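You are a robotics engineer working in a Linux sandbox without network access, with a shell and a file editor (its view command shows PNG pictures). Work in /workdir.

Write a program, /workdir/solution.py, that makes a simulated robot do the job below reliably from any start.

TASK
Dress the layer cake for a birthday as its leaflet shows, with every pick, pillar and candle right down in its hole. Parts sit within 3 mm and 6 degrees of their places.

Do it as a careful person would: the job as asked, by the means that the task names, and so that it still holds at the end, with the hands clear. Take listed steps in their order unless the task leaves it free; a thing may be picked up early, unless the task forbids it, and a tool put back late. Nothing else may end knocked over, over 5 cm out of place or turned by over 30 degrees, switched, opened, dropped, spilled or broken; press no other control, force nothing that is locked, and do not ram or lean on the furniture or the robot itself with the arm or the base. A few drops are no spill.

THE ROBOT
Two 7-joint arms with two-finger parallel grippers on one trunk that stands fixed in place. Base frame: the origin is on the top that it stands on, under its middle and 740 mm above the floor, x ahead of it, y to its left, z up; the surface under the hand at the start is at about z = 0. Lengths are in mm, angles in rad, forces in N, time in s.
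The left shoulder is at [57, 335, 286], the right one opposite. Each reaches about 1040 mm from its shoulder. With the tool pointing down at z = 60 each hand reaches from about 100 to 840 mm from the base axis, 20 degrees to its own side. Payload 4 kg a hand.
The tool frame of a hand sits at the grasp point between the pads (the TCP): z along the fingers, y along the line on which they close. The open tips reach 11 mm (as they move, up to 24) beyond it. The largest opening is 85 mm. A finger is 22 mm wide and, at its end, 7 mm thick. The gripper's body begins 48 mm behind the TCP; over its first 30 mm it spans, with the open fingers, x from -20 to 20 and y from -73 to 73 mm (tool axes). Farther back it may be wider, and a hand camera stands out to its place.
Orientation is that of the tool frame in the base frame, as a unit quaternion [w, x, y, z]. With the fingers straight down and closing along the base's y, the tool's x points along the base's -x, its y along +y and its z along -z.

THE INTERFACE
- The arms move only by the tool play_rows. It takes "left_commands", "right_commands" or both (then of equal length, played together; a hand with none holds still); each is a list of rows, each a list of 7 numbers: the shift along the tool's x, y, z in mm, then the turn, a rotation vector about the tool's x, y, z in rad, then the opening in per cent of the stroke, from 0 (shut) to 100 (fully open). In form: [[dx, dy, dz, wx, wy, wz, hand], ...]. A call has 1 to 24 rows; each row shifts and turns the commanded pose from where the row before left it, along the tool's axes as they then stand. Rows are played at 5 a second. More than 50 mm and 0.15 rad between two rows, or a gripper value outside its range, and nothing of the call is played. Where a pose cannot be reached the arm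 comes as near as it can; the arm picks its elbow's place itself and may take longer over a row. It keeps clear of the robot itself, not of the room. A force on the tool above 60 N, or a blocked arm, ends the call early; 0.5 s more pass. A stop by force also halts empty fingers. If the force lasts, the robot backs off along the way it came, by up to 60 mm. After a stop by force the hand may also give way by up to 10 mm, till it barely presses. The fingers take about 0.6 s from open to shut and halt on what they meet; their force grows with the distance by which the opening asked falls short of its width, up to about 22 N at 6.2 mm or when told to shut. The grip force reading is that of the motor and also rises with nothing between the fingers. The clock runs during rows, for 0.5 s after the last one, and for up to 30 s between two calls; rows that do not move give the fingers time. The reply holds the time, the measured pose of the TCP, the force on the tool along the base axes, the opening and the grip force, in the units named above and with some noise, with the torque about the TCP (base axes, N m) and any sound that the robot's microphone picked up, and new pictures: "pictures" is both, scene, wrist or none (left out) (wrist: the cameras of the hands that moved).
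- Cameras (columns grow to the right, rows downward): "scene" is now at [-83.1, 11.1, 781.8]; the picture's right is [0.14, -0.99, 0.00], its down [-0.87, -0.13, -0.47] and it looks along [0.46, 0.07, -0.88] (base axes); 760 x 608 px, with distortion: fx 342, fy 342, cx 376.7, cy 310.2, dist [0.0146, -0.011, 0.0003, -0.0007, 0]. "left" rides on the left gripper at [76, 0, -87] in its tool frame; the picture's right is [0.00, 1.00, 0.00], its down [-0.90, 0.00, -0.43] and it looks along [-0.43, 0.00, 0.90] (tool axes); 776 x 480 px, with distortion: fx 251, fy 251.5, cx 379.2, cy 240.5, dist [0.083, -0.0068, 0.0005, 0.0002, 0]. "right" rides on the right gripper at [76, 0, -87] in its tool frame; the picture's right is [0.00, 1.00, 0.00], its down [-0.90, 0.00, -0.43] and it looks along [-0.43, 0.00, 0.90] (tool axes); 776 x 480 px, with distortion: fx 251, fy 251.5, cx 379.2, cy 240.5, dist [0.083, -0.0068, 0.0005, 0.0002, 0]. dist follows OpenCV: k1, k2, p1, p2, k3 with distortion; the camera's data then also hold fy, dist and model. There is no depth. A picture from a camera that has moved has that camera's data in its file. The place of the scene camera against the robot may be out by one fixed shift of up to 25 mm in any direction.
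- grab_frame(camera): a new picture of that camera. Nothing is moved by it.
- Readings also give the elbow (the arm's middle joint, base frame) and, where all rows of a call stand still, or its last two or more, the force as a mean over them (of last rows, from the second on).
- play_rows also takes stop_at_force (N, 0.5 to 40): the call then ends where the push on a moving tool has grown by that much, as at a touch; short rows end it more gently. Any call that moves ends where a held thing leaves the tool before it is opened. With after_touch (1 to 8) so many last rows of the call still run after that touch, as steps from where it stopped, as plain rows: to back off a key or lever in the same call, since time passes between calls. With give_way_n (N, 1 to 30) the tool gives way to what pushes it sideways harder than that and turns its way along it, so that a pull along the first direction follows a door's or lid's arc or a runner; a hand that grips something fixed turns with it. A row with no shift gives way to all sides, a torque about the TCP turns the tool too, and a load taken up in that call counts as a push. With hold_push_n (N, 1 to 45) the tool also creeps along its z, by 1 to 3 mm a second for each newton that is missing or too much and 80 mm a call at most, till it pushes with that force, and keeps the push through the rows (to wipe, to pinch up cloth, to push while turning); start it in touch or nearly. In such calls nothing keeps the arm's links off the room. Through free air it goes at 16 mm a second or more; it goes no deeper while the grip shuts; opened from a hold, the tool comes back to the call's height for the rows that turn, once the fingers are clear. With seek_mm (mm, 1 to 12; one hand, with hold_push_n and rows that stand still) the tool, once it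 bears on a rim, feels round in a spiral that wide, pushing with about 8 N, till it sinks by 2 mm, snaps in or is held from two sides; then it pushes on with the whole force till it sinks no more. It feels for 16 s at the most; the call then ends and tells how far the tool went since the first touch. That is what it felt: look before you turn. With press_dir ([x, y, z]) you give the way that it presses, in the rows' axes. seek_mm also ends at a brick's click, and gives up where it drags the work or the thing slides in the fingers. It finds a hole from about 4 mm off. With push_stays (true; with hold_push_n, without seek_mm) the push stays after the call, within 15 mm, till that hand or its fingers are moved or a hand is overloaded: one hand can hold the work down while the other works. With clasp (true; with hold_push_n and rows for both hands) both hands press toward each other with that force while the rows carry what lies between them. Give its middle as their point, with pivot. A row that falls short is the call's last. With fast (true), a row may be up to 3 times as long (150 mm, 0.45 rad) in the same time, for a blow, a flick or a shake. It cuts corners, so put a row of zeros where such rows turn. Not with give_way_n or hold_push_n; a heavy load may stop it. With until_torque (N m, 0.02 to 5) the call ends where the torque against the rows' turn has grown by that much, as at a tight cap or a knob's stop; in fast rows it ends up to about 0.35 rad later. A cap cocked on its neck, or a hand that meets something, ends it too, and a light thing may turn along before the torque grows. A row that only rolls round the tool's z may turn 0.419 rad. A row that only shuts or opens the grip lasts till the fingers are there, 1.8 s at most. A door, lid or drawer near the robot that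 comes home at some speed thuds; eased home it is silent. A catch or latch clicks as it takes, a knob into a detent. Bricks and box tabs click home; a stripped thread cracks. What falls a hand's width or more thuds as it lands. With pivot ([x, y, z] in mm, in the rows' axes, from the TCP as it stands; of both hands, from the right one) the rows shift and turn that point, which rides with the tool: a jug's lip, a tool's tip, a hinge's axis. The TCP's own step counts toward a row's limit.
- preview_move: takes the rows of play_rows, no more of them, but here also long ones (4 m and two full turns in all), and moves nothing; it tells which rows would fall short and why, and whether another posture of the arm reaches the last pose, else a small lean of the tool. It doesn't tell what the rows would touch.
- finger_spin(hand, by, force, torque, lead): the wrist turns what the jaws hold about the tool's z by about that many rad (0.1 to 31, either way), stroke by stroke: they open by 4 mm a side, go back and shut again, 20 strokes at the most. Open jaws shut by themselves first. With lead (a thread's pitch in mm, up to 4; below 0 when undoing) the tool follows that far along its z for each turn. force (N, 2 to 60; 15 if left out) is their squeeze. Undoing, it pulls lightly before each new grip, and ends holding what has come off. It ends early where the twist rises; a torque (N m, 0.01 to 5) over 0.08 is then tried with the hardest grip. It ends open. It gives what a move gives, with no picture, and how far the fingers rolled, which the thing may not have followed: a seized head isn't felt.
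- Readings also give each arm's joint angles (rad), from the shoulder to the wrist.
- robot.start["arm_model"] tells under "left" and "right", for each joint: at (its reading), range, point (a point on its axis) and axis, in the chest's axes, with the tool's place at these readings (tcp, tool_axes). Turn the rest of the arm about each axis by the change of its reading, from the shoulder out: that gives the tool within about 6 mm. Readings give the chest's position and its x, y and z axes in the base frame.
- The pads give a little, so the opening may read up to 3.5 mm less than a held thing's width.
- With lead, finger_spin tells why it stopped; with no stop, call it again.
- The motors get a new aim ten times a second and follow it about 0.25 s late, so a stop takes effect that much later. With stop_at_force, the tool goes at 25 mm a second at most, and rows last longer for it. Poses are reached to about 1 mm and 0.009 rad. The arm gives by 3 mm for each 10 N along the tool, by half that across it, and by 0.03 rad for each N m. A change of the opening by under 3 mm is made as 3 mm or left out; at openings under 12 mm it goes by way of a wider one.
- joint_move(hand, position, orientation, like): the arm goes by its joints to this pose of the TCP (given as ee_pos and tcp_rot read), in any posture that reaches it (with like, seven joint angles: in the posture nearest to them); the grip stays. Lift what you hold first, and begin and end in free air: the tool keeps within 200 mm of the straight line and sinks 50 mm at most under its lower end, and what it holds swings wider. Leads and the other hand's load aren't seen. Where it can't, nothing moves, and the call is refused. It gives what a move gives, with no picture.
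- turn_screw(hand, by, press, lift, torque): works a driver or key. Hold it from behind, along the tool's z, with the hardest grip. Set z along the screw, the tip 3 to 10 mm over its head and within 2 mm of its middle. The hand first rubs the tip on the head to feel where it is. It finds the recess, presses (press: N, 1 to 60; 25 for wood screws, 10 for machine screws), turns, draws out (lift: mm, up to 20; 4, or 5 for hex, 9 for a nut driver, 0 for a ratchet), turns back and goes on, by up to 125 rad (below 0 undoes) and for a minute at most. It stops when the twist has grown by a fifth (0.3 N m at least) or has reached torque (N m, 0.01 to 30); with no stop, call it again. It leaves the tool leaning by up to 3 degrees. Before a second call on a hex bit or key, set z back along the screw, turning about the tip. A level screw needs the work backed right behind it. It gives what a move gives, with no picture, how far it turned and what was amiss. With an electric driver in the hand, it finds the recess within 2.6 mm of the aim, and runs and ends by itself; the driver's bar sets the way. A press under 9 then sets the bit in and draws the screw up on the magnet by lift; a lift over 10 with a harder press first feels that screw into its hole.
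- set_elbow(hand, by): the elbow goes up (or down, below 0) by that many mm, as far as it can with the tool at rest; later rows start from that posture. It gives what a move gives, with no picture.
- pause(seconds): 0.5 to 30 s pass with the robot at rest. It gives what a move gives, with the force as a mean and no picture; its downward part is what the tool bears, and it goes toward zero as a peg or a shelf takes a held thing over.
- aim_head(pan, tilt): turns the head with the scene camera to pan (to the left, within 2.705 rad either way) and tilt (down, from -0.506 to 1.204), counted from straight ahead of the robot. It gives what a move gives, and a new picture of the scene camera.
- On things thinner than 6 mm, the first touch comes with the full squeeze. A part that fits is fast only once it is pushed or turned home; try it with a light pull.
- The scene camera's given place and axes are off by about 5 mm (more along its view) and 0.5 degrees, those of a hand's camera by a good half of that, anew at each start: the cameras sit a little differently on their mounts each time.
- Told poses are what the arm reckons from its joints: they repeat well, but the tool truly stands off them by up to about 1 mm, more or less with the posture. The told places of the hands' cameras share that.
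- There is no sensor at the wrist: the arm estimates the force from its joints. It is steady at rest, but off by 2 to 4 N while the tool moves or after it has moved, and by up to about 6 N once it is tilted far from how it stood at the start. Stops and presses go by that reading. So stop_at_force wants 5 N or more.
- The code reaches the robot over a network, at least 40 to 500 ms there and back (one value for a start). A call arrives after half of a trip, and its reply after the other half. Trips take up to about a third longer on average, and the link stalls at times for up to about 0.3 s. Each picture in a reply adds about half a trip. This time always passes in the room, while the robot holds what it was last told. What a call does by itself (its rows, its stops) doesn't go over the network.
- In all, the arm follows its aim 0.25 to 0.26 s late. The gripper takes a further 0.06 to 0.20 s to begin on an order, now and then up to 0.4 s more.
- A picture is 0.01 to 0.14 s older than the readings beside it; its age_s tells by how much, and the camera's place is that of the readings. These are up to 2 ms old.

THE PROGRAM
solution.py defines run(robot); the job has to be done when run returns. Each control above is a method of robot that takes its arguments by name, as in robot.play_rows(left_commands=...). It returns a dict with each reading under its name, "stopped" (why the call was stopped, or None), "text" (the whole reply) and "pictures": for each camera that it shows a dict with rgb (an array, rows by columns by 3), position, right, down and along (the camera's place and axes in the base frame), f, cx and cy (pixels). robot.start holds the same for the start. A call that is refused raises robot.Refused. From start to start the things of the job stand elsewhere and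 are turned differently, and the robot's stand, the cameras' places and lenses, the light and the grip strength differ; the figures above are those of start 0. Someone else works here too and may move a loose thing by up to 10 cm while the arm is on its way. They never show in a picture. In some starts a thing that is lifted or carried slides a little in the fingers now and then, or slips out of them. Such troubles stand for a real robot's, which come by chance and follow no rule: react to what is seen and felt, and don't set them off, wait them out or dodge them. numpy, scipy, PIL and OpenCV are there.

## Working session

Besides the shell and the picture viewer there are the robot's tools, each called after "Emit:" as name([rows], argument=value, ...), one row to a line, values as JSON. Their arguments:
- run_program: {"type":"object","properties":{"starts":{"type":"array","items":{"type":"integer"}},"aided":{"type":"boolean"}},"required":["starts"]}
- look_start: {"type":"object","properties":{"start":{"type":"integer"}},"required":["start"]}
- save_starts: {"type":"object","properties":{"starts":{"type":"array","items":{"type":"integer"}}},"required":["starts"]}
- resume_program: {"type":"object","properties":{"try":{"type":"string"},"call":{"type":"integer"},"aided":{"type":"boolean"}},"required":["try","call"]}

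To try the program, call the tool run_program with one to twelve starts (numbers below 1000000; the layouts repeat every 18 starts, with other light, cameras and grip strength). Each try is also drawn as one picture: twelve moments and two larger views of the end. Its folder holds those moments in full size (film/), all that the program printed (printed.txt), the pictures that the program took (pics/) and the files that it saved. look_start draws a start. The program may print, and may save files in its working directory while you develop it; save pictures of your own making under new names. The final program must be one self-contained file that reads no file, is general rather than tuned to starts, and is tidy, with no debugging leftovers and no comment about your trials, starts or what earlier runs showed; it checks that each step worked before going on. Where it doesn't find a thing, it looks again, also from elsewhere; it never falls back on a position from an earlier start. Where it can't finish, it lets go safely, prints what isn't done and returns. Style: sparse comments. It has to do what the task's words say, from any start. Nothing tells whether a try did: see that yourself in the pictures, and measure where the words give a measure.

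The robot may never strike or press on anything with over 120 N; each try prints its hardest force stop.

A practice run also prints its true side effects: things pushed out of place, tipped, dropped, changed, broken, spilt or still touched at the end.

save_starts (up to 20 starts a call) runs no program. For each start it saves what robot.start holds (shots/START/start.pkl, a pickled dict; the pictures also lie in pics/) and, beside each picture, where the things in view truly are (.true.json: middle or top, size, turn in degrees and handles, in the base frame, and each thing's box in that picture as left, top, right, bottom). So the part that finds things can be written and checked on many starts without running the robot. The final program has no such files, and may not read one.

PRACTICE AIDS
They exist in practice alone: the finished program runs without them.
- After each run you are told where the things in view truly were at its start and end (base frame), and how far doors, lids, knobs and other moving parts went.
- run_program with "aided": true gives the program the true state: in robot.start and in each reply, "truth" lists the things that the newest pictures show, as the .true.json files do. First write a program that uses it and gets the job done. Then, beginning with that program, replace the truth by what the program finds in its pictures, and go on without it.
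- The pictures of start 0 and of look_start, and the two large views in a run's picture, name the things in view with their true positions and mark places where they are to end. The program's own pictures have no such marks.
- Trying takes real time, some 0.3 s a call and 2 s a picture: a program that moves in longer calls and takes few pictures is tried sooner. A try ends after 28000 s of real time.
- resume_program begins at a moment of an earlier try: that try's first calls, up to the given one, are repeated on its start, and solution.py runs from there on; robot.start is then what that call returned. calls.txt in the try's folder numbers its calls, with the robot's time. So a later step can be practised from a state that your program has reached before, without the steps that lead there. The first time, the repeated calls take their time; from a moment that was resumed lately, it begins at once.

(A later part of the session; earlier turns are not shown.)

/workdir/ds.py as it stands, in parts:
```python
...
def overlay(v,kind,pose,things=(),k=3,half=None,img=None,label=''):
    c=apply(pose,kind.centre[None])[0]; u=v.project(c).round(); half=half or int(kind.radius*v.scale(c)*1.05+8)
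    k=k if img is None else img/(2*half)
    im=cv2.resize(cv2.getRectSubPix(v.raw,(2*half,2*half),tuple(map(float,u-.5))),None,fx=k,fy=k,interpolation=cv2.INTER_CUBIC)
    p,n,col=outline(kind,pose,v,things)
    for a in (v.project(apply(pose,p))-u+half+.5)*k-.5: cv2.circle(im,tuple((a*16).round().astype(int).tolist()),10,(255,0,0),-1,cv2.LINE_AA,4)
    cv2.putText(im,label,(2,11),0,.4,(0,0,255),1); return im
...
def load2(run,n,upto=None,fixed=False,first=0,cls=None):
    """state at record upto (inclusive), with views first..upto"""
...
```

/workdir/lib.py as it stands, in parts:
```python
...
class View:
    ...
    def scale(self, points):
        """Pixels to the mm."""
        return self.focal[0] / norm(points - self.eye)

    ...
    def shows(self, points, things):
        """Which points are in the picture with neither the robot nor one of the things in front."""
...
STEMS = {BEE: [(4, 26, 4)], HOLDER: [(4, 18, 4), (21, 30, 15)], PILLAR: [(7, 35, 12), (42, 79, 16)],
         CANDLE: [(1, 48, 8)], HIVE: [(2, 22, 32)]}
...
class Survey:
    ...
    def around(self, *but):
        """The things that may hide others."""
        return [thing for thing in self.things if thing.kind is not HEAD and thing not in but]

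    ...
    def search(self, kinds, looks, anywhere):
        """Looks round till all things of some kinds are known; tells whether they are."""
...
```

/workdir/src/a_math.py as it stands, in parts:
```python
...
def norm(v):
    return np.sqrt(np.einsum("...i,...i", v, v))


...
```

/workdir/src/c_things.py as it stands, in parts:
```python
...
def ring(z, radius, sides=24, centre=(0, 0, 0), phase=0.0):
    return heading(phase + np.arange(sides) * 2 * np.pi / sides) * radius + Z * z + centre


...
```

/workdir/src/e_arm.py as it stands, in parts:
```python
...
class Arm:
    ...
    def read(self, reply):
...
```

Emit:
run_program(starts=[72,73,74,75,76,77], aided=true)

```text
start 72: the program ran to its end; ended at 102 s after 44 calls; force stops 0; side effects: none; picture: runs/012_start72/film.png
truly, at the start (base frame, mm): layer cake middle [335.0, 60.0, 39.0], turned -90.0 degrees; cake pillar middle [282.0, 478.0, 11.0], turned -116.0 degrees; cake pillar middle [307.0, 314.0, 50.0], turned -94.0 degrees; cake pillar middle [387.0, 270.0, 11.0], turned 38.0 degrees; honeycomb plate middle [560.0, 385.0, 37.0], turned -119.0 degrees; hexagon cake middle [262.0, -119.0, 18.0], turned -102.0 degrees; candle holder middle [244.0, -297.0, 8.0], turned 180.0 degrees; birthday candle middle [436.0, -117.0, 36.0], turned -100.0 degrees; hexagon cake middle [146.0, -93.0, 18.0], turned -114.0 degrees; candle holder middle [409.0, -283.0, 8.0], turned -93.0 degrees; birthday candle middle [427.0, -166.0, 36.0], turned -100.0 degrees; hexagon cake middle [164.0, -220.0, 18.0], turned 29.0 degrees; candle holder middle [202.0, -346.0, 8.0], turned 116.0 degrees; birthday candle middle [418.0, -215.0, 36.0], turned -100.0 degrees; sugar bee middle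 [176.0, 102.0, 8.0], turned -122.0 degrees; sugar bee middle [248.0, 524.0, 8.0], turned -68.0 degrees
truly, at the end (base frame, mm): layer cake middle [335.0, 60.0, 39.0], turned -90.0 degrees; cake pillar middle [282.0, 478.0, 11.0], turned -116.0 degrees; cake pillar middle [307.0, 314.0, 50.0], turned -94.0 degrees; cake pillar middle [387.0, 270.0, 11.0], turned 38.0 degrees; honeycomb plate middle [560.0, 385.0, 37.0], turned -119.0 degrees; hexagon cake middle [262.0, -119.0, 18.0], turned -102.0 degrees; candle holder middle [244.0, -297.0, 8.0], turned 180.0 degrees; birthday candle middle [436.0, -117.0, 36.0], turned -100.0 degrees; hexagon cake middle [146.0, -93.0, 18.0], turned -114.0 degrees; candle holder middle [409.0, -283.0, 8.0], turned -93.0 degrees; birthday candle middle [427.0, -166.0, 36.0], turned -100.0 degrees; hexagon cake middle [164.0, -220.0, 18.0], turned 29.0 degrees; candle holder middle [202.0, -346.0, 8.0], turned 116.0 degrees; birthday candle middle [418.0, -215.0, 36.0], turned -100.0 degrees; sugar bee middle [176.0, 102.0, 8.0], turned -122.0 degrees; sugar bee middle [248.0, 524.0, 8.0], turned -68.0 degrees
Not done: bee, pillar, plate, hexagon cake, hive, holder, candle (survey only).

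start 73: the program ran to its end; ended at 92 s after 44 calls; force stops 0; side effects: none; picture: runs/012_start73/film.png
truly, at the start (base frame, mm): layer cake middle [343.0, 59.0, 39.0], turned -90.0 degrees; cake pillar middle [359.0, 384.0, 50.0], turned -82.0 degrees; cake pillar middle [367.0, 330.0, 50.0], turned -82.0 degrees; cake pillar middle [375.0, 275.0, 50.0], turned -82.0 degrees; honeycomb plate middle [521.0, 365.0, 37.0], turned -105.0 degrees; hexagon cake middle [237.0, -147.0, 18.0], turned -99.0 degrees; candle holder middle [410.0, -271.0, 8.0], turned 107.0 degrees; birthday candle middle [378.0, -146.0, 36.0], turned -89.0 degrees; hexagon cake middle [342.0, -331.0, 18.0], turned -171.0 degrees; candle holder middle [206.0, -287.0, 8.0], turned -90.0 degrees; birthday candle middle [380.0, -196.0, 36.0], turned -89.0 degrees; hexagon cake middle [105.0, -216.0, 18.0], turned -116.0 degrees; candle holder middle [502.0, -65.0, 8.0], turned -33.0 degrees; birthday candle middle [381.0, -246.0, 36.0], turned -89.0 degrees; sugar bee middle [148.0, 249.0, 19.0], turned 34.0 degrees; sugar bee middle [98.0, -53.0, 8.0], turned -54.0 degrees
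truly, at the end (base frame, mm): layer cake middle [343.0, 59.0, 39.0], turned -90.0 degrees; cake pillar middle [359.0, 384.0, 50.0], turned -82.0 degrees; cake pillar middle [367.0, 330.0, 50.0], turned -82.0 degrees; honeycomb plate middle [521.0, 365.0, 37.0], turned -105.0 degrees; hexagon cake middle [237.0, -147.0, 18.0], turned -99.0 degrees; candle holder middle [410.0, -271.0, 8.0], turned 107.0 degrees; birthday candle middle [378.0, -146.0, 36.0], turned -89.0 degrees; hexagon cake middle [342.0, -331.0, 18.0], turned -171.0 degrees; candle holder middle [206.0, -287.0, 8.0], turned -90.0 degrees; birthday candle middle [380.0, -196.0, 36.0], turned -89.0 degrees; hexagon cake middle [105.0, -216.0, 18.0], turned -116.0 degrees; candle holder middle [502.0, -65.0, 8.0], turned -33.0 degrees; birthday candle middle [381.0, -246.0, 36.0], turned -89.0 degrees; sugar bee middle [148.0, 249.0, 19.0], turned 34.0 degrees; sugar bee middle [98.0, -53.0, 8.0], turned -54.0 degrees; sugar bee middle [324.0, 557.0, 8.0], turned -155.0 degrees
Not done: bee, pillar, plate, hexagon cake, hive, holder, candle (survey only).

start 74: the program ran to its end; ended at 128 s after 55 calls; force stops 0; side effects: none; picture: runs/012_start74/film.png
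truly, at the start (base frame, mm): layer cake middle [373.0, 11.0, 39.0], turned -88.0 degrees; cake pillar middle [434.0, 313.0, 11.0], turned -172.0 degrees; cake pillar middle [357.0, 265.0, 50.0], turned -90.0 degrees; cake pillar middle [357.0, 210.0, 50.0], turned -90.0 degrees; honeycomb plate middle [529.0, 282.0, 37.0], turned -90.0 degrees; hexagon cake middle [179.0, -149.0, 18.0], turned -119.0 degrees; candle holder middle [423.0, -332.0, 8.0], turned 102.0 degrees; birthday candle middle [363.0, -165.0, 36.0], turned -89.0 degrees; hexagon cake middle [189.0, -279.0, 18.0], turned -14.0 degrees; candle holder middle [504.0, -226.0, 8.0], turned -70.0 degrees; birthday candle middle [364.0, -215.0, 36.0], turned -89.0 degrees; hexagon cake middle [289.0, -351.0, 18.0], turned -150.0 degrees; candle holder middle [409.0, -251.0, 8.0], turned -167.0 degrees; birthday candle middle [364.0, -265.0, 36.0], turned -89.0 degrees; sugar bee middle [264.0, 75.0, 10.0], turned -70.0 degrees; sugar bee middle [354.0, 355.0, 6.0], turned 85.0 degrees
truly, at the end (base frame, mm): layer cake middle [373.0, 11.0, 39.0], turned -88.0 degrees; cake pillar middle [434.0, 313.0, 11.0], turned -172.0 degrees; cake pillar middle [357.0, 265.0, 50.0], turned -90.0 degrees; cake pillar middle [357.0, 210.0, 50.0], turned -90.0 degrees; honeycomb plate middle [529.0, 282.0, 37.0], turned -90.0 degrees; hexagon cake middle [179.0, -149.0, 18.0], turned -119.0 degrees; candle holder middle [423.0, -332.0, 8.0], turned 102.0 degrees; birthday candle middle [363.0, -165.0, 36.0], turned -89.0 degrees; hexagon cake middle [189.0, -279.0, 18.0], turned -14.0 degrees; candle holder middle [504.0, -226.0, 8.0], turned -70.0 degrees; birthday candle middle [364.0, -215.0, 36.0], turned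 -89.0 degrees; hexagon cake middle [289.0, -351.0, 18.0], turned -150.0 degrees; candle holder middle [409.0, -251.0, 8.0], turned -167.0 degrees; birthday candle middle [364.0, -265.0, 36.0], turned -89.0 degrees; sugar bee middle [264.0, 75.0, 10.0], turned -70.0 degrees; sugar bee middle [354.0, 355.0, 6.0], turned 85.0 degrees
Not done: bee, pillar, plate, hexagon cake, hive, holder, candle (survey only).

start 75: the program ran to its end; ended at 121 s after 47 calls; force stops 0; side effects: none; picture: runs/012_start75/film.png
truly, at the start (base frame, mm): layer cake middle [321.0, -16.0, 39.0], turned -95.0 degrees; cake pillar middle [401.0, 340.0, 11.0], turned 175.0 degrees; cake pillar middle [357.0, 215.0, 50.0], turned -90.0 degrees; cake pillar middle [357.0, 160.0, 50.0], turned -90.0 degrees; honeycomb plate middle [518.0, 272.0, 37.0], turned -89.0 degrees; hexagon cake middle [248.0, -206.0, 18.0], turned -76.0 degrees; candle holder middle [164.0, -276.0, 8.0], turned -25.0 degrees; birthday candle middle [370.0, -225.0, 36.0], turned -69.0 degrees; hexagon cake middle [252.0, -289.0, 18.0], turned -69.0 degrees; candle holder middle [368.0, -412.0, 8.0], turned -171.0 degrees; birthday candle middle [389.0, -271.0, 36.0], turned -69.0 degrees; hexagon cake middle [257.0, -428.0, 18.0], turned 6.0 degrees; candle holder middle [463.0, -324.0, 8.0], turned 110.0 degrees; birthday candle middle [407.0, -318.0, 36.0], turned -69.0 degrees; sugar bee middle [141.0, 77.0, 8.0], turned -126.0 degrees; sugar bee middle [305.0, 335.0, 8.0], turned 98.0 degrees
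truly, at the end (base frame, mm): layer cake middle [321.0, -16.0, 39.0], turned -95.0 degrees; cake pillar middle [401.0, 340.0, 11.0], turned 175.0 degrees; cake pillar middle [357.0, 215.0, 50.0], turned -90.0 degrees; cake pillar middle [357.0, 160.0, 50.0], turned -90.0 degrees; honeycomb plate middle [518.0, 272.0, 37.0], turned -89.0 degrees; hexagon cake middle [248.0, -206.0, 18.0], turned -76.0 degrees; candle holder middle [164.0, -276.0, 8.0], turned -25.0 degrees; birthday candle middle [370.0, -225.0, 36.0], turned -69.0 degrees; hexagon cake middle [252.0, -289.0, 18.0], turned -69.0 degrees; candle holder middle [368.0, -412.0, 8.0], turned -171.0 degrees; birthday candle middle [389.0, -271.0, 36.0], turned -69.0 degrees; hexagon cake middle [257.0, -428.0, 18.0], turned 6.0 degrees; candle holder middle [463.0, -324.0, 8.0], turned 110.0 degrees; birthday candle middle [407.0, -318.0, 36.0], turned -69.0 degrees; sugar bee middle [141.0, 77.0, 8.0], turned -126.0 degrees; sugar bee middle [305.0, 335.0, 8.0], turned 98.0 degrees
Not done: bee, pillar, plate, hexagon cake, hive, holder, candle (survey only).

start 76: the program ran to its end; ended at 107 s after 47 calls; force stops 0; side effects: none; picture: runs/012_start76/film.png
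truly, at the start (base frame, mm): layer cake middle [345.0, 77.0, 39.0], turned 180.0 degrees; cake pillar middle [468.0, 437.0, 11.0], turned 92.0 degrees; cake pillar middle [357.0, 315.0, 50.0], turned -90.0 degrees; cake pillar middle [357.0, 260.0, 50.0], turned -90.0 degrees; honeycomb plate middle [460.0, 315.0, 37.0], turned -90.0 degrees; hexagon cake middle [243.0, -112.0, 18.0], turned 88.0 degrees; candle holder middle [503.0, -145.0, 8.0], turned -138.0 degrees; birthday candle middle [436.0, -134.0, 36.0], turned -103.0 degrees; hexagon cake middle [165.0, -118.0, 18.0], turned -101.0 degrees; candle holder middle [511.0, -199.0, 8.0], turned -157.0 degrees; birthday candle middle [425.0, -182.0, 36.0], turned -103.0 degrees; hexagon cake middle [287.0, -327.0, 18.0], turned -99.0 degrees; candle holder middle [383.0, -302.0, 8.0], turned 2.0 degrees; birthday candle middle [414.0, -231.0, 36.0], turned -103.0 degrees; sugar bee middle [262.0, 419.0, 8.0], turned -117.0 degrees; sugar bee middle [73.0, 210.0, 8.0], turned -96.0 degrees
truly, at the end (base frame, mm): layer cake middle [345.0, 77.0, 39.0], turned 180.0 degrees; cake pillar middle [468.0, 437.0, 11.0], turned 92.0 degrees; cake pillar middle [357.0, 315.0, 50.0], turned -90.0 degrees; cake pillar middle [357.0, 260.0, 50.0], turned -90.0 degrees; honeycomb plate middle [460.0, 315.0, 37.0], turned -90.0 degrees; hexagon cake middle [243.0, -112.0, 18.0], turned 88.0 degrees; candle holder middle [503.0, -145.0, 8.0], turned -138.0 degrees; birthday candle middle [436.0, -134.0, 36.0], turned -103.0 degrees; hexagon cake middle [165.0, -118.0, 18.0], turned -101.0 degrees; candle holder middle [511.0, -199.0, 8.0], turned -157.0 degrees; birthday candle middle [425.0, -182.0, 36.0], turned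 -103.0 degrees; hexagon cake middle [287.0, -327.0, 18.0], turned -99.0 degrees; candle holder middle [383.0, -302.0, 8.0], turned 2.0 degrees; birthday candle middle [414.0, -231.0, 36.0], turned -103.0 degrees; sugar bee middle [262.0, 419.0, 8.0], turned -117.0 degrees; sugar bee middle [73.0, 210.0, 8.0], turned -96.0 degrees
Not done: bee, pillar, plate, hexagon cake, hive, holder, candle (survey only).

start 77: the program ran to its end; ended at 236 s after 85 calls; force stops 0; side effects: none; picture: runs/012_start77/film.png
truly, at the start (base frame, mm): layer cake middle [285.0, 10.0, 39.0], turned -90.0 degrees; cake pillar middle [319.0, 400.0, 11.0], turned 81.0 degrees; cake pillar middle [307.0, 265.0, 50.0], turned -90.0 degrees; cake pillar middle [336.0, 210.0, 11.0], turned -21.0 degrees; honeycomb plate middle [482.0, 371.0, 37.0], turned 58.0 degrees; hexagon cake middle [126.0, -158.0, 18.0], turned -93.0 degrees; candle holder middle [331.0, -178.0, 8.0], turned 81.0 degrees; birthday candle middle [334.0, -209.0, 36.0], turned -105.0 degrees; hexagon cake middle [24.0, -176.0, 18.0], turned 62.0 degrees; candle holder middle [311.0, -113.0, 9.0], turned 164.0 degrees; birthday candle middle [322.0, -258.0, 36.0], turned -105.0 degrees; hexagon cake middle [160.0, -330.0, 18.0], turned 0.0 degrees; candle holder middle [233.0, -316.0, 8.0], turned -178.0 degrees; birthday candle middle [309.0, -306.0, 36.0], turned -105.0 degrees; sugar bee middle [242.0, 466.0, 6.0], turned 72.0 degrees; sugar bee middle [122.0, 309.0, 19.0], turned 171.0 degrees
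truly, at the end (base frame, mm): layer cake middle [285.0, 10.0, 39.0], turned -90.0 degrees; cake pillar middle [319.0, 400.0, 11.0], turned 81.0 degrees; cake pillar middle [307.0, 265.0, 50.0], turned -90.0 degrees; cake pillar middle [336.0, 210.0, 11.0], turned -21.0 degrees; honeycomb plate middle [482.0, 371.0, 37.0], turned 58.0 degrees; hexagon cake middle [126.0, -158.0, 18.0], turned -93.0 degrees; candle holder middle [331.0, -178.0, 8.0], turned 81.0 degrees; birthday candle middle [334.0, -209.0, 36.0], turned -105.0 degrees; hexagon cake middle [24.0, -176.0, 18.0], turned 62.0 degrees; candle holder middle [311.0, -113.0, 9.0], turned 164.0 degrees; birthday candle middle [322.0, -258.0, 36.0], turned -105.0 degrees; hexagon cake middle [160.0, -330.0, 18.0], turned 0.0 degrees; candle holder middle [233.0, -316.0, 8.0], turned -178.0 degrees; sugar bee middle [242.0, 466.0, 6.0], turned 72.0 degrees; sugar bee middle [122.0, 309.0, 19.0], turned 171.0 degrees; sugar bee middle [361.0, 202.0, 6.0], turned -5.0 degrees
Not done: bee, pillar, plate, hexagon cake, hive, holder, candle (survey only).
```

```bash
cd /workdir; cat > sv.py <<'EOF'
import sys,glob,re
for d in sorted(glob.glob(f'/workdir/runs/{sys.argv[1]}_start*')):
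    L=open(d+'/log.txt').read().splitlines(); print('==',d[-9:],'explores',sum('explore' in l for l in L),'cake',[l.split()[4] for l in L if '  cake ' in l])
    for l in L:
        if any(k in l for k in('SURVEYED','!!','lost','MOVED','STOP','REFUSED',' table')): print(l)
        if 'HAVE' in l and 'TRUE' in l:
            e=[float(x) for x in re.search(r'TRUE \[(.*?)\]',l)[1].split()]; t=[float(x) for x in re.findall(r'tilt (\S+)',l)]
            if max(map(abs,e))>3 or abs(t[0]-t[1])>10: print(l)
        elif 'HAVE' in l and not any(k in l for k in('bee','rack','hive')): print(l)
EOF
python sv.py 012
```

```text
== 2_start72 explores 5 cake ['0.52', '0.49', '0.48', '0.48', '0.52', '0.46']
  54  27  15   table [ -71. -552.    0.] [-405.7 -612.6    0. ]
  99  43  25 SURVEYED missing [] cpu 27
  99  44  26 HAVE holder at [401.6 245.9  12.9] yaw -90 tilt 102
== 2_start73 explores 5 cake ['0.52', '0.50', '0.52', '0.51', '0.52', '0.51']
  47  26  15   table [ -71. -549.    0.] [-413.3 -608.     0. ]
  90  43  25 SURVEYED missing [] cpu 24
  90  44  26 HAVE pillar at [373.5 277.3  50. ] yaw 0 tilt 0
  90  44  26 HAVE pillar at [357.9 388.1  50. ] yaw 0 tilt 0 TRUE [ 1.1 -4.1  0. ] yaw -82.0 tilt 0
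  90  44  26 HAVE bee at [149.2 247.6  22.3] yaw 31 tilt 135 TRUE [-1.2  1.4 -3.3] yaw 34.0 tilt 135
== 2_start74 explores 8 cake ['0.48', '0.47', '0.48', '0.48', '0.47', '0.46', '0.47', '0.48', '0.49']
  54  27  15   table [ -71. -600.    0.] [-443.9 -610.9    0. ]
  92  38  21   lost bee [285.9 165.3  14. ]
 125  54  31 SURVEYED missing [] cpu 31
 125  55  32 HAVE candle at [ 364.4 -268.5   34.8] yaw 0 tilt 0 TRUE [-0.4  3.5  1.2] yaw -89.0 tilt 0
 125  55  32 HAVE bee at [262.7  74.3  10.5] yaw 163 tilt 77 TRUE [ 1.3  0.7 -0.5] yaw -70.0 tilt 95
== 2_start75 explores 5 cake ['0.48', '0.49', '0.48', '0.48', '0.48', '0.49']
  48  27  15   table [ -71. -645.    0.] [-391.2 -629.     0. ]
 118  46  25 SURVEYED missing [] cpu 29
 118  47  26 HAVE bee at [140.6 190.7  11.2] yaw 94 tilt 67 TRUE [ 0.4 -1.7 -3.2] yaw 161.0 tilt 90
 118  47  26 HAVE candle at [ 407.2 -320.9   34.8] yaw -0 tilt 0
 118  47  26 HAVE holder at [ 464.1 -324.8    7.9] yaw 23 tilt 88
 118  47  26 HAVE candle at [ 388.3 -273.8   34.9] yaw 0 tilt 0
 118  47  26 HAVE bee at [306.8 333.4  11.8] yaw 101 tilt 99 TRUE [-1.8  1.6 -3.8] yaw 98.0 tilt 90
 118  47  26 HAVE bee at [274.4 339.2  12.2] yaw -88 tilt 99 TRUE [30.6 -4.2 -4.2] yaw 98.0 tilt 90
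 118  47  26 HAVE bee at [328.6 313.   11.6] yaw 102 tilt 106 TRUE [-1.6  2.  -5.6] yaw -80.0 tilt 79
 118  47  26 HAVE holder at [ 368.2 -411.6    8. ] yaw 96 tilt 76 TRUE [-0.2 -0.4  0. ] yaw -171.0 tilt 90
== 2_start76 explores 6 cake ['0.49', '0.42', '0.47', '0.49', '0.48', '0.47', '0.32']
  52  26  15   table [ -71. -555.    0.] [-415.5 -631.9    0. ]
 105  46  27 SURVEYED missing [] cpu 29
 105  47  28 HAVE holder at [ 504.8 -147.5    8. ] yaw 132 tilt 77 TRUE [-1.8  2.5  0. ] yaw -138.0 tilt 90
== 2_start77 explores 14 cake ['0.56', '0.56', '0.56', '0.56', '0.57', '0.57', '0.34', '0.63', '0.62', '0.62', '0.43', '0.42', '0.42', '0.52', '0.44']
  54  27  15   table [-119. -600.    0.] [-404.4 -610.1    0. ]
  84  36  21   lost bee [121.5 304.   25.7]
 232  84  43 SURVEYED missing ['bee', 'pillar', 'holder'] cpu 62
 232  85  44 HAVE candle at [ 307.7 -305.7   35.2] yaw 0 tilt 0
 232  85  44 HAVE candle at [ 320.3 -258.9   35.2] yaw 0 tilt 0
 232  85  44 HAVE holder at [335.9 190.3   7.5] yaw -79 tilt 72
 232  85  44 HAVE holder at [339.5 232.9   8.4] yaw -93 tilt 73
 232  85  44 HAVE bee at [247.2 463.4  13.8] yaw -141 tilt 93 TRUE [-5.2  2.6 -7.8] yaw 72.0 tilt 79
```

```bash
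cd /workdir/t; cat >> ../ds.py <<'EOF'
def sheet(ims,cols,name='a'):
    h=max(i.shape[0] for i in ims); w=max(i.shape[1] for i in ims); ims=[np.pad(i,((0,h-i.shape[0]),(0,w-i.shape[1]),(0,0))) for i in ims]
    while len(ims)%cols: ims.append(0*ims[0])
    cv2.imwrite(f'/workdir/v/{name}.png',np.vstack([np.hstack(ims[i:i+cols]) for i in range(0,len(ims),cols)])[...,::-1])
def at(S,p,k=3,half=45,size=230):
    out=[]; p=np.array(p,float); th=min(S.things[4:],key=lambda t:norm(t.centre-p))
    sh=[v.shows(p+ring(0,6,6),[t for t in S.around() if t.kind not in STEMS]).mean()*v.scale(p) for v in S.views]
    for i in np.argsort(sh)[::-1][:k]:
        v=S.views[i]; out.append(overlay(v,th.kind,th.pose,S.around(th),half=int(half*v.scale(p)),img=size,label='%d %.2f %s'%(i,v.scale(p),th.kind.name))[:size,:size])
    return out
EOF
cat > f8.py <<'EOF'
from ds import *
ims=[]
for n,ps in ((77,[(336,210,11),(242,466,6),(122,309,19),(311,-113,9)]),(75,[(305,335,8),(141,190,8)]),(74,[(264,75,10)]),(72,[(401,246,12)])):
    S=load2('012',n)
    for p in ps: ims+=at(S,p)
sheet(ims,6)
EOF
python f8.py; grep -E "cand (pillar|holder)" ../runs/012_start77/log.txt | head -20;  grep explore ../runs/012_start77/log.txt | cut -c1-250
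```

```text
  54  27  15   cand pillar 0.66 [309. 264.  50.] 1.0
  54  27  15   cand holder 0.47 [336. 190.   7.] 0.3
  54  27  15   cand pillar 0.36 [337. 216.   9.] 0.0
  66  30  17   cand pillar 0.75 [319. 399.  12.] -0.03
  66  30  17   cand holder 0.55 [333. 394.  12.] -0.23
  66  30  17   cand holder 0.53 [335. 401.  12.] -0.16
  66  30  17   cand holder 0.47 [340. 233.   8.] 0.29
  66  30  17   cand pillar 0.4 [316. 398.  11.] -0.01
  76  33  19   cand holder 0.25 [148. 285.  17.] -1.0
  84  36  21   cand pillar 0.21 [208. 208.  50.] 1.0
 153  59  31   cand holder 0.21 [147. 331.   8.] -0.04
  54  27  15   explore [397. 333.   8.] [('hexagon cake', 154, -321, 0.83), ('hexagon cake', 124, -153, 0.83), ('hexagon cake', 22, -171, 0.82), ('hexagon cake', 298, -189, 0.72), ('hexagon cake', 112, 288, 0.22), ('hive', 448, -15, 0.79), ('hive', 3
  66  30  17   explore [121. 297.   9.] [('hexagon cake', 154, -321, 0.83), ('hexagon cake', 124, -153, 0.83), ('hexagon cake', 22, -171, 0.82), ('hexagon cake', 112, 288, 0.22), ('hive', 448, -15, 0.79), ('hive', 361, 213, 0.22), ('hive', 115, 294, 
  76  33  19   explore [271. 381.   7.] [('hexagon cake', 154, -321, 0.83), ('hexagon cake', 124, -153, 0.83), ('hexagon cake', 22, -171, 0.82), ('hive', 448, -15, 0.79), ('hive', 427, 105, 0.21), ('bee', 256, 462, 0.73), ('bee', 145, -21, 0.67), ('b
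  84  36  21   explore [154. 339.   9.] [('hexagon cake', 154, -321, 0.79), ('hexagon cake', 121, -153, 0.78), ('hexagon cake', 22, -171, 0.78), ('hexagon cake', 445, -15, 0.25), ('hexagon cake', 136, -18, 0.21), ('hive', 448, -15, 0.64), ('bee', 121
  95  40  23   explore [349. 456.   7.] [('hexagon cake', 154, -321, 0.83), ('hexagon cake', 121, -153, 0.82), ('hexagon cake', 22, -171, 0.81), ('hexagon cake', 445, -15, 0.26), ('hexagon cake', 136, -18, 0.21), ('hive', 448, -15, 0.68), ('bee', 121
 102  43  25   explore [-14. 357.   8.] [('hexagon cake', 154, -321, 0.83), ('hexagon cake', 121, -153, 0.82), ('hexagon cake', 22, -171, 0.81), ('hexagon cake', 445, -15, 0.26), ('hexagon cake', 136, -18, 0.21), ('hive', 448, -15, 0.68), ('bee', 121
 129  50  27   explore [-11. 411.   9.] [('hexagon cake', 154, -321, 0.83), ('hexagon cake', 121, -153, 0.82), ('hexagon cake', 22, -171, 0.81), ('hexagon cake', 445, -15, 0.26), ('hexagon cake', 136, -18, 0.21), ('hive', 448, -15, 0.68), ('bee', 121
 143  56  29   explore [ 97. 369.   9.] [('hexagon cake', 154, -321, 0.83), ('hexagon cake', 121, -153, 0.82), ('hexagon cake', 22, -171, 0.81), ('hexagon cake', 445, -15, 0.26), ('hexagon cake', 136, -18, 0.21), ('hive', 448, -15, 0.68), ('bee', 145
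 153  59  31   explore [112. 342.   9.] [('hexagon cake', 154, -321, 0.83), ('hexagon cake', 22, -171, 0.82), ('hexagon cake', 121, -153, 0.82), ('hexagon cake', 445, -15, 0.26), ('hexagon cake', 136, -18, 0.21), ('hive', 448, -15, 0.7), ('bee', 145,
 169  64  33   explore [142.  90.   8.] [('hexagon cake', 154, -321, 0.83), ('hexagon cake', 22, -171, 0.82), ('hexagon cake', 121, -153, 0.82), ('hexagon cake', 445, -15, 0.26), ('hexagon cake', 136, -18, 0.21), ('hive', 448, -15, 0.7), ('bee', 142,
 180  69  35   explore [436. 111.   9.] [('hexagon cake', 154, -321, 0.83), ('hexagon cake', 22, -171, 0.82), ('hexagon cake', 121, -153, 0.82), ('hexagon cake', 445, -15, 0.26), ('hive', 448, -15, 0.7), ('bee', 436, 111, 0.48), ('bee', 262, 468, 0.3
 190  72  37   explore [-47. 465.   7.] [('hexagon cake', 154, -321, 0.83), ('hexagon cake', 22, -171, 0.82), ('hexagon cake', 121, -153, 0.82), ('bee', 262, 468, 0.31), ('pillar', 574, 438, 0.56), ('pillar', -92, 480, 0.56), ('pillar', 592, 411, 0.5
 204  76  39   explore [ 121. -153.   36.] [('hexagon cake', 154, -321, 0.84), ('hexagon cake', 121, -153, 0.83), ('hexagon cake', 22, -171, 0.82), ('bee', 262, 468, 0.31), ('pillar', 577, 438, 0.57), ('pillar', 592, 411, 0.57), ('pillar', 649, 312, 
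 225  81  41   explore [  25. -174.   36.] [('hexagon cake', 154, -321, 0.84), ('hexagon cake', 25, -174, 0.83), ('hexagon cake', 124, -156, 0.22), ('bee', 262, 468, 0.31), ('pillar', 577, 438, 0.57), ('pillar', 592, 411, 0.57), ('pillar', 649, 312, 
```

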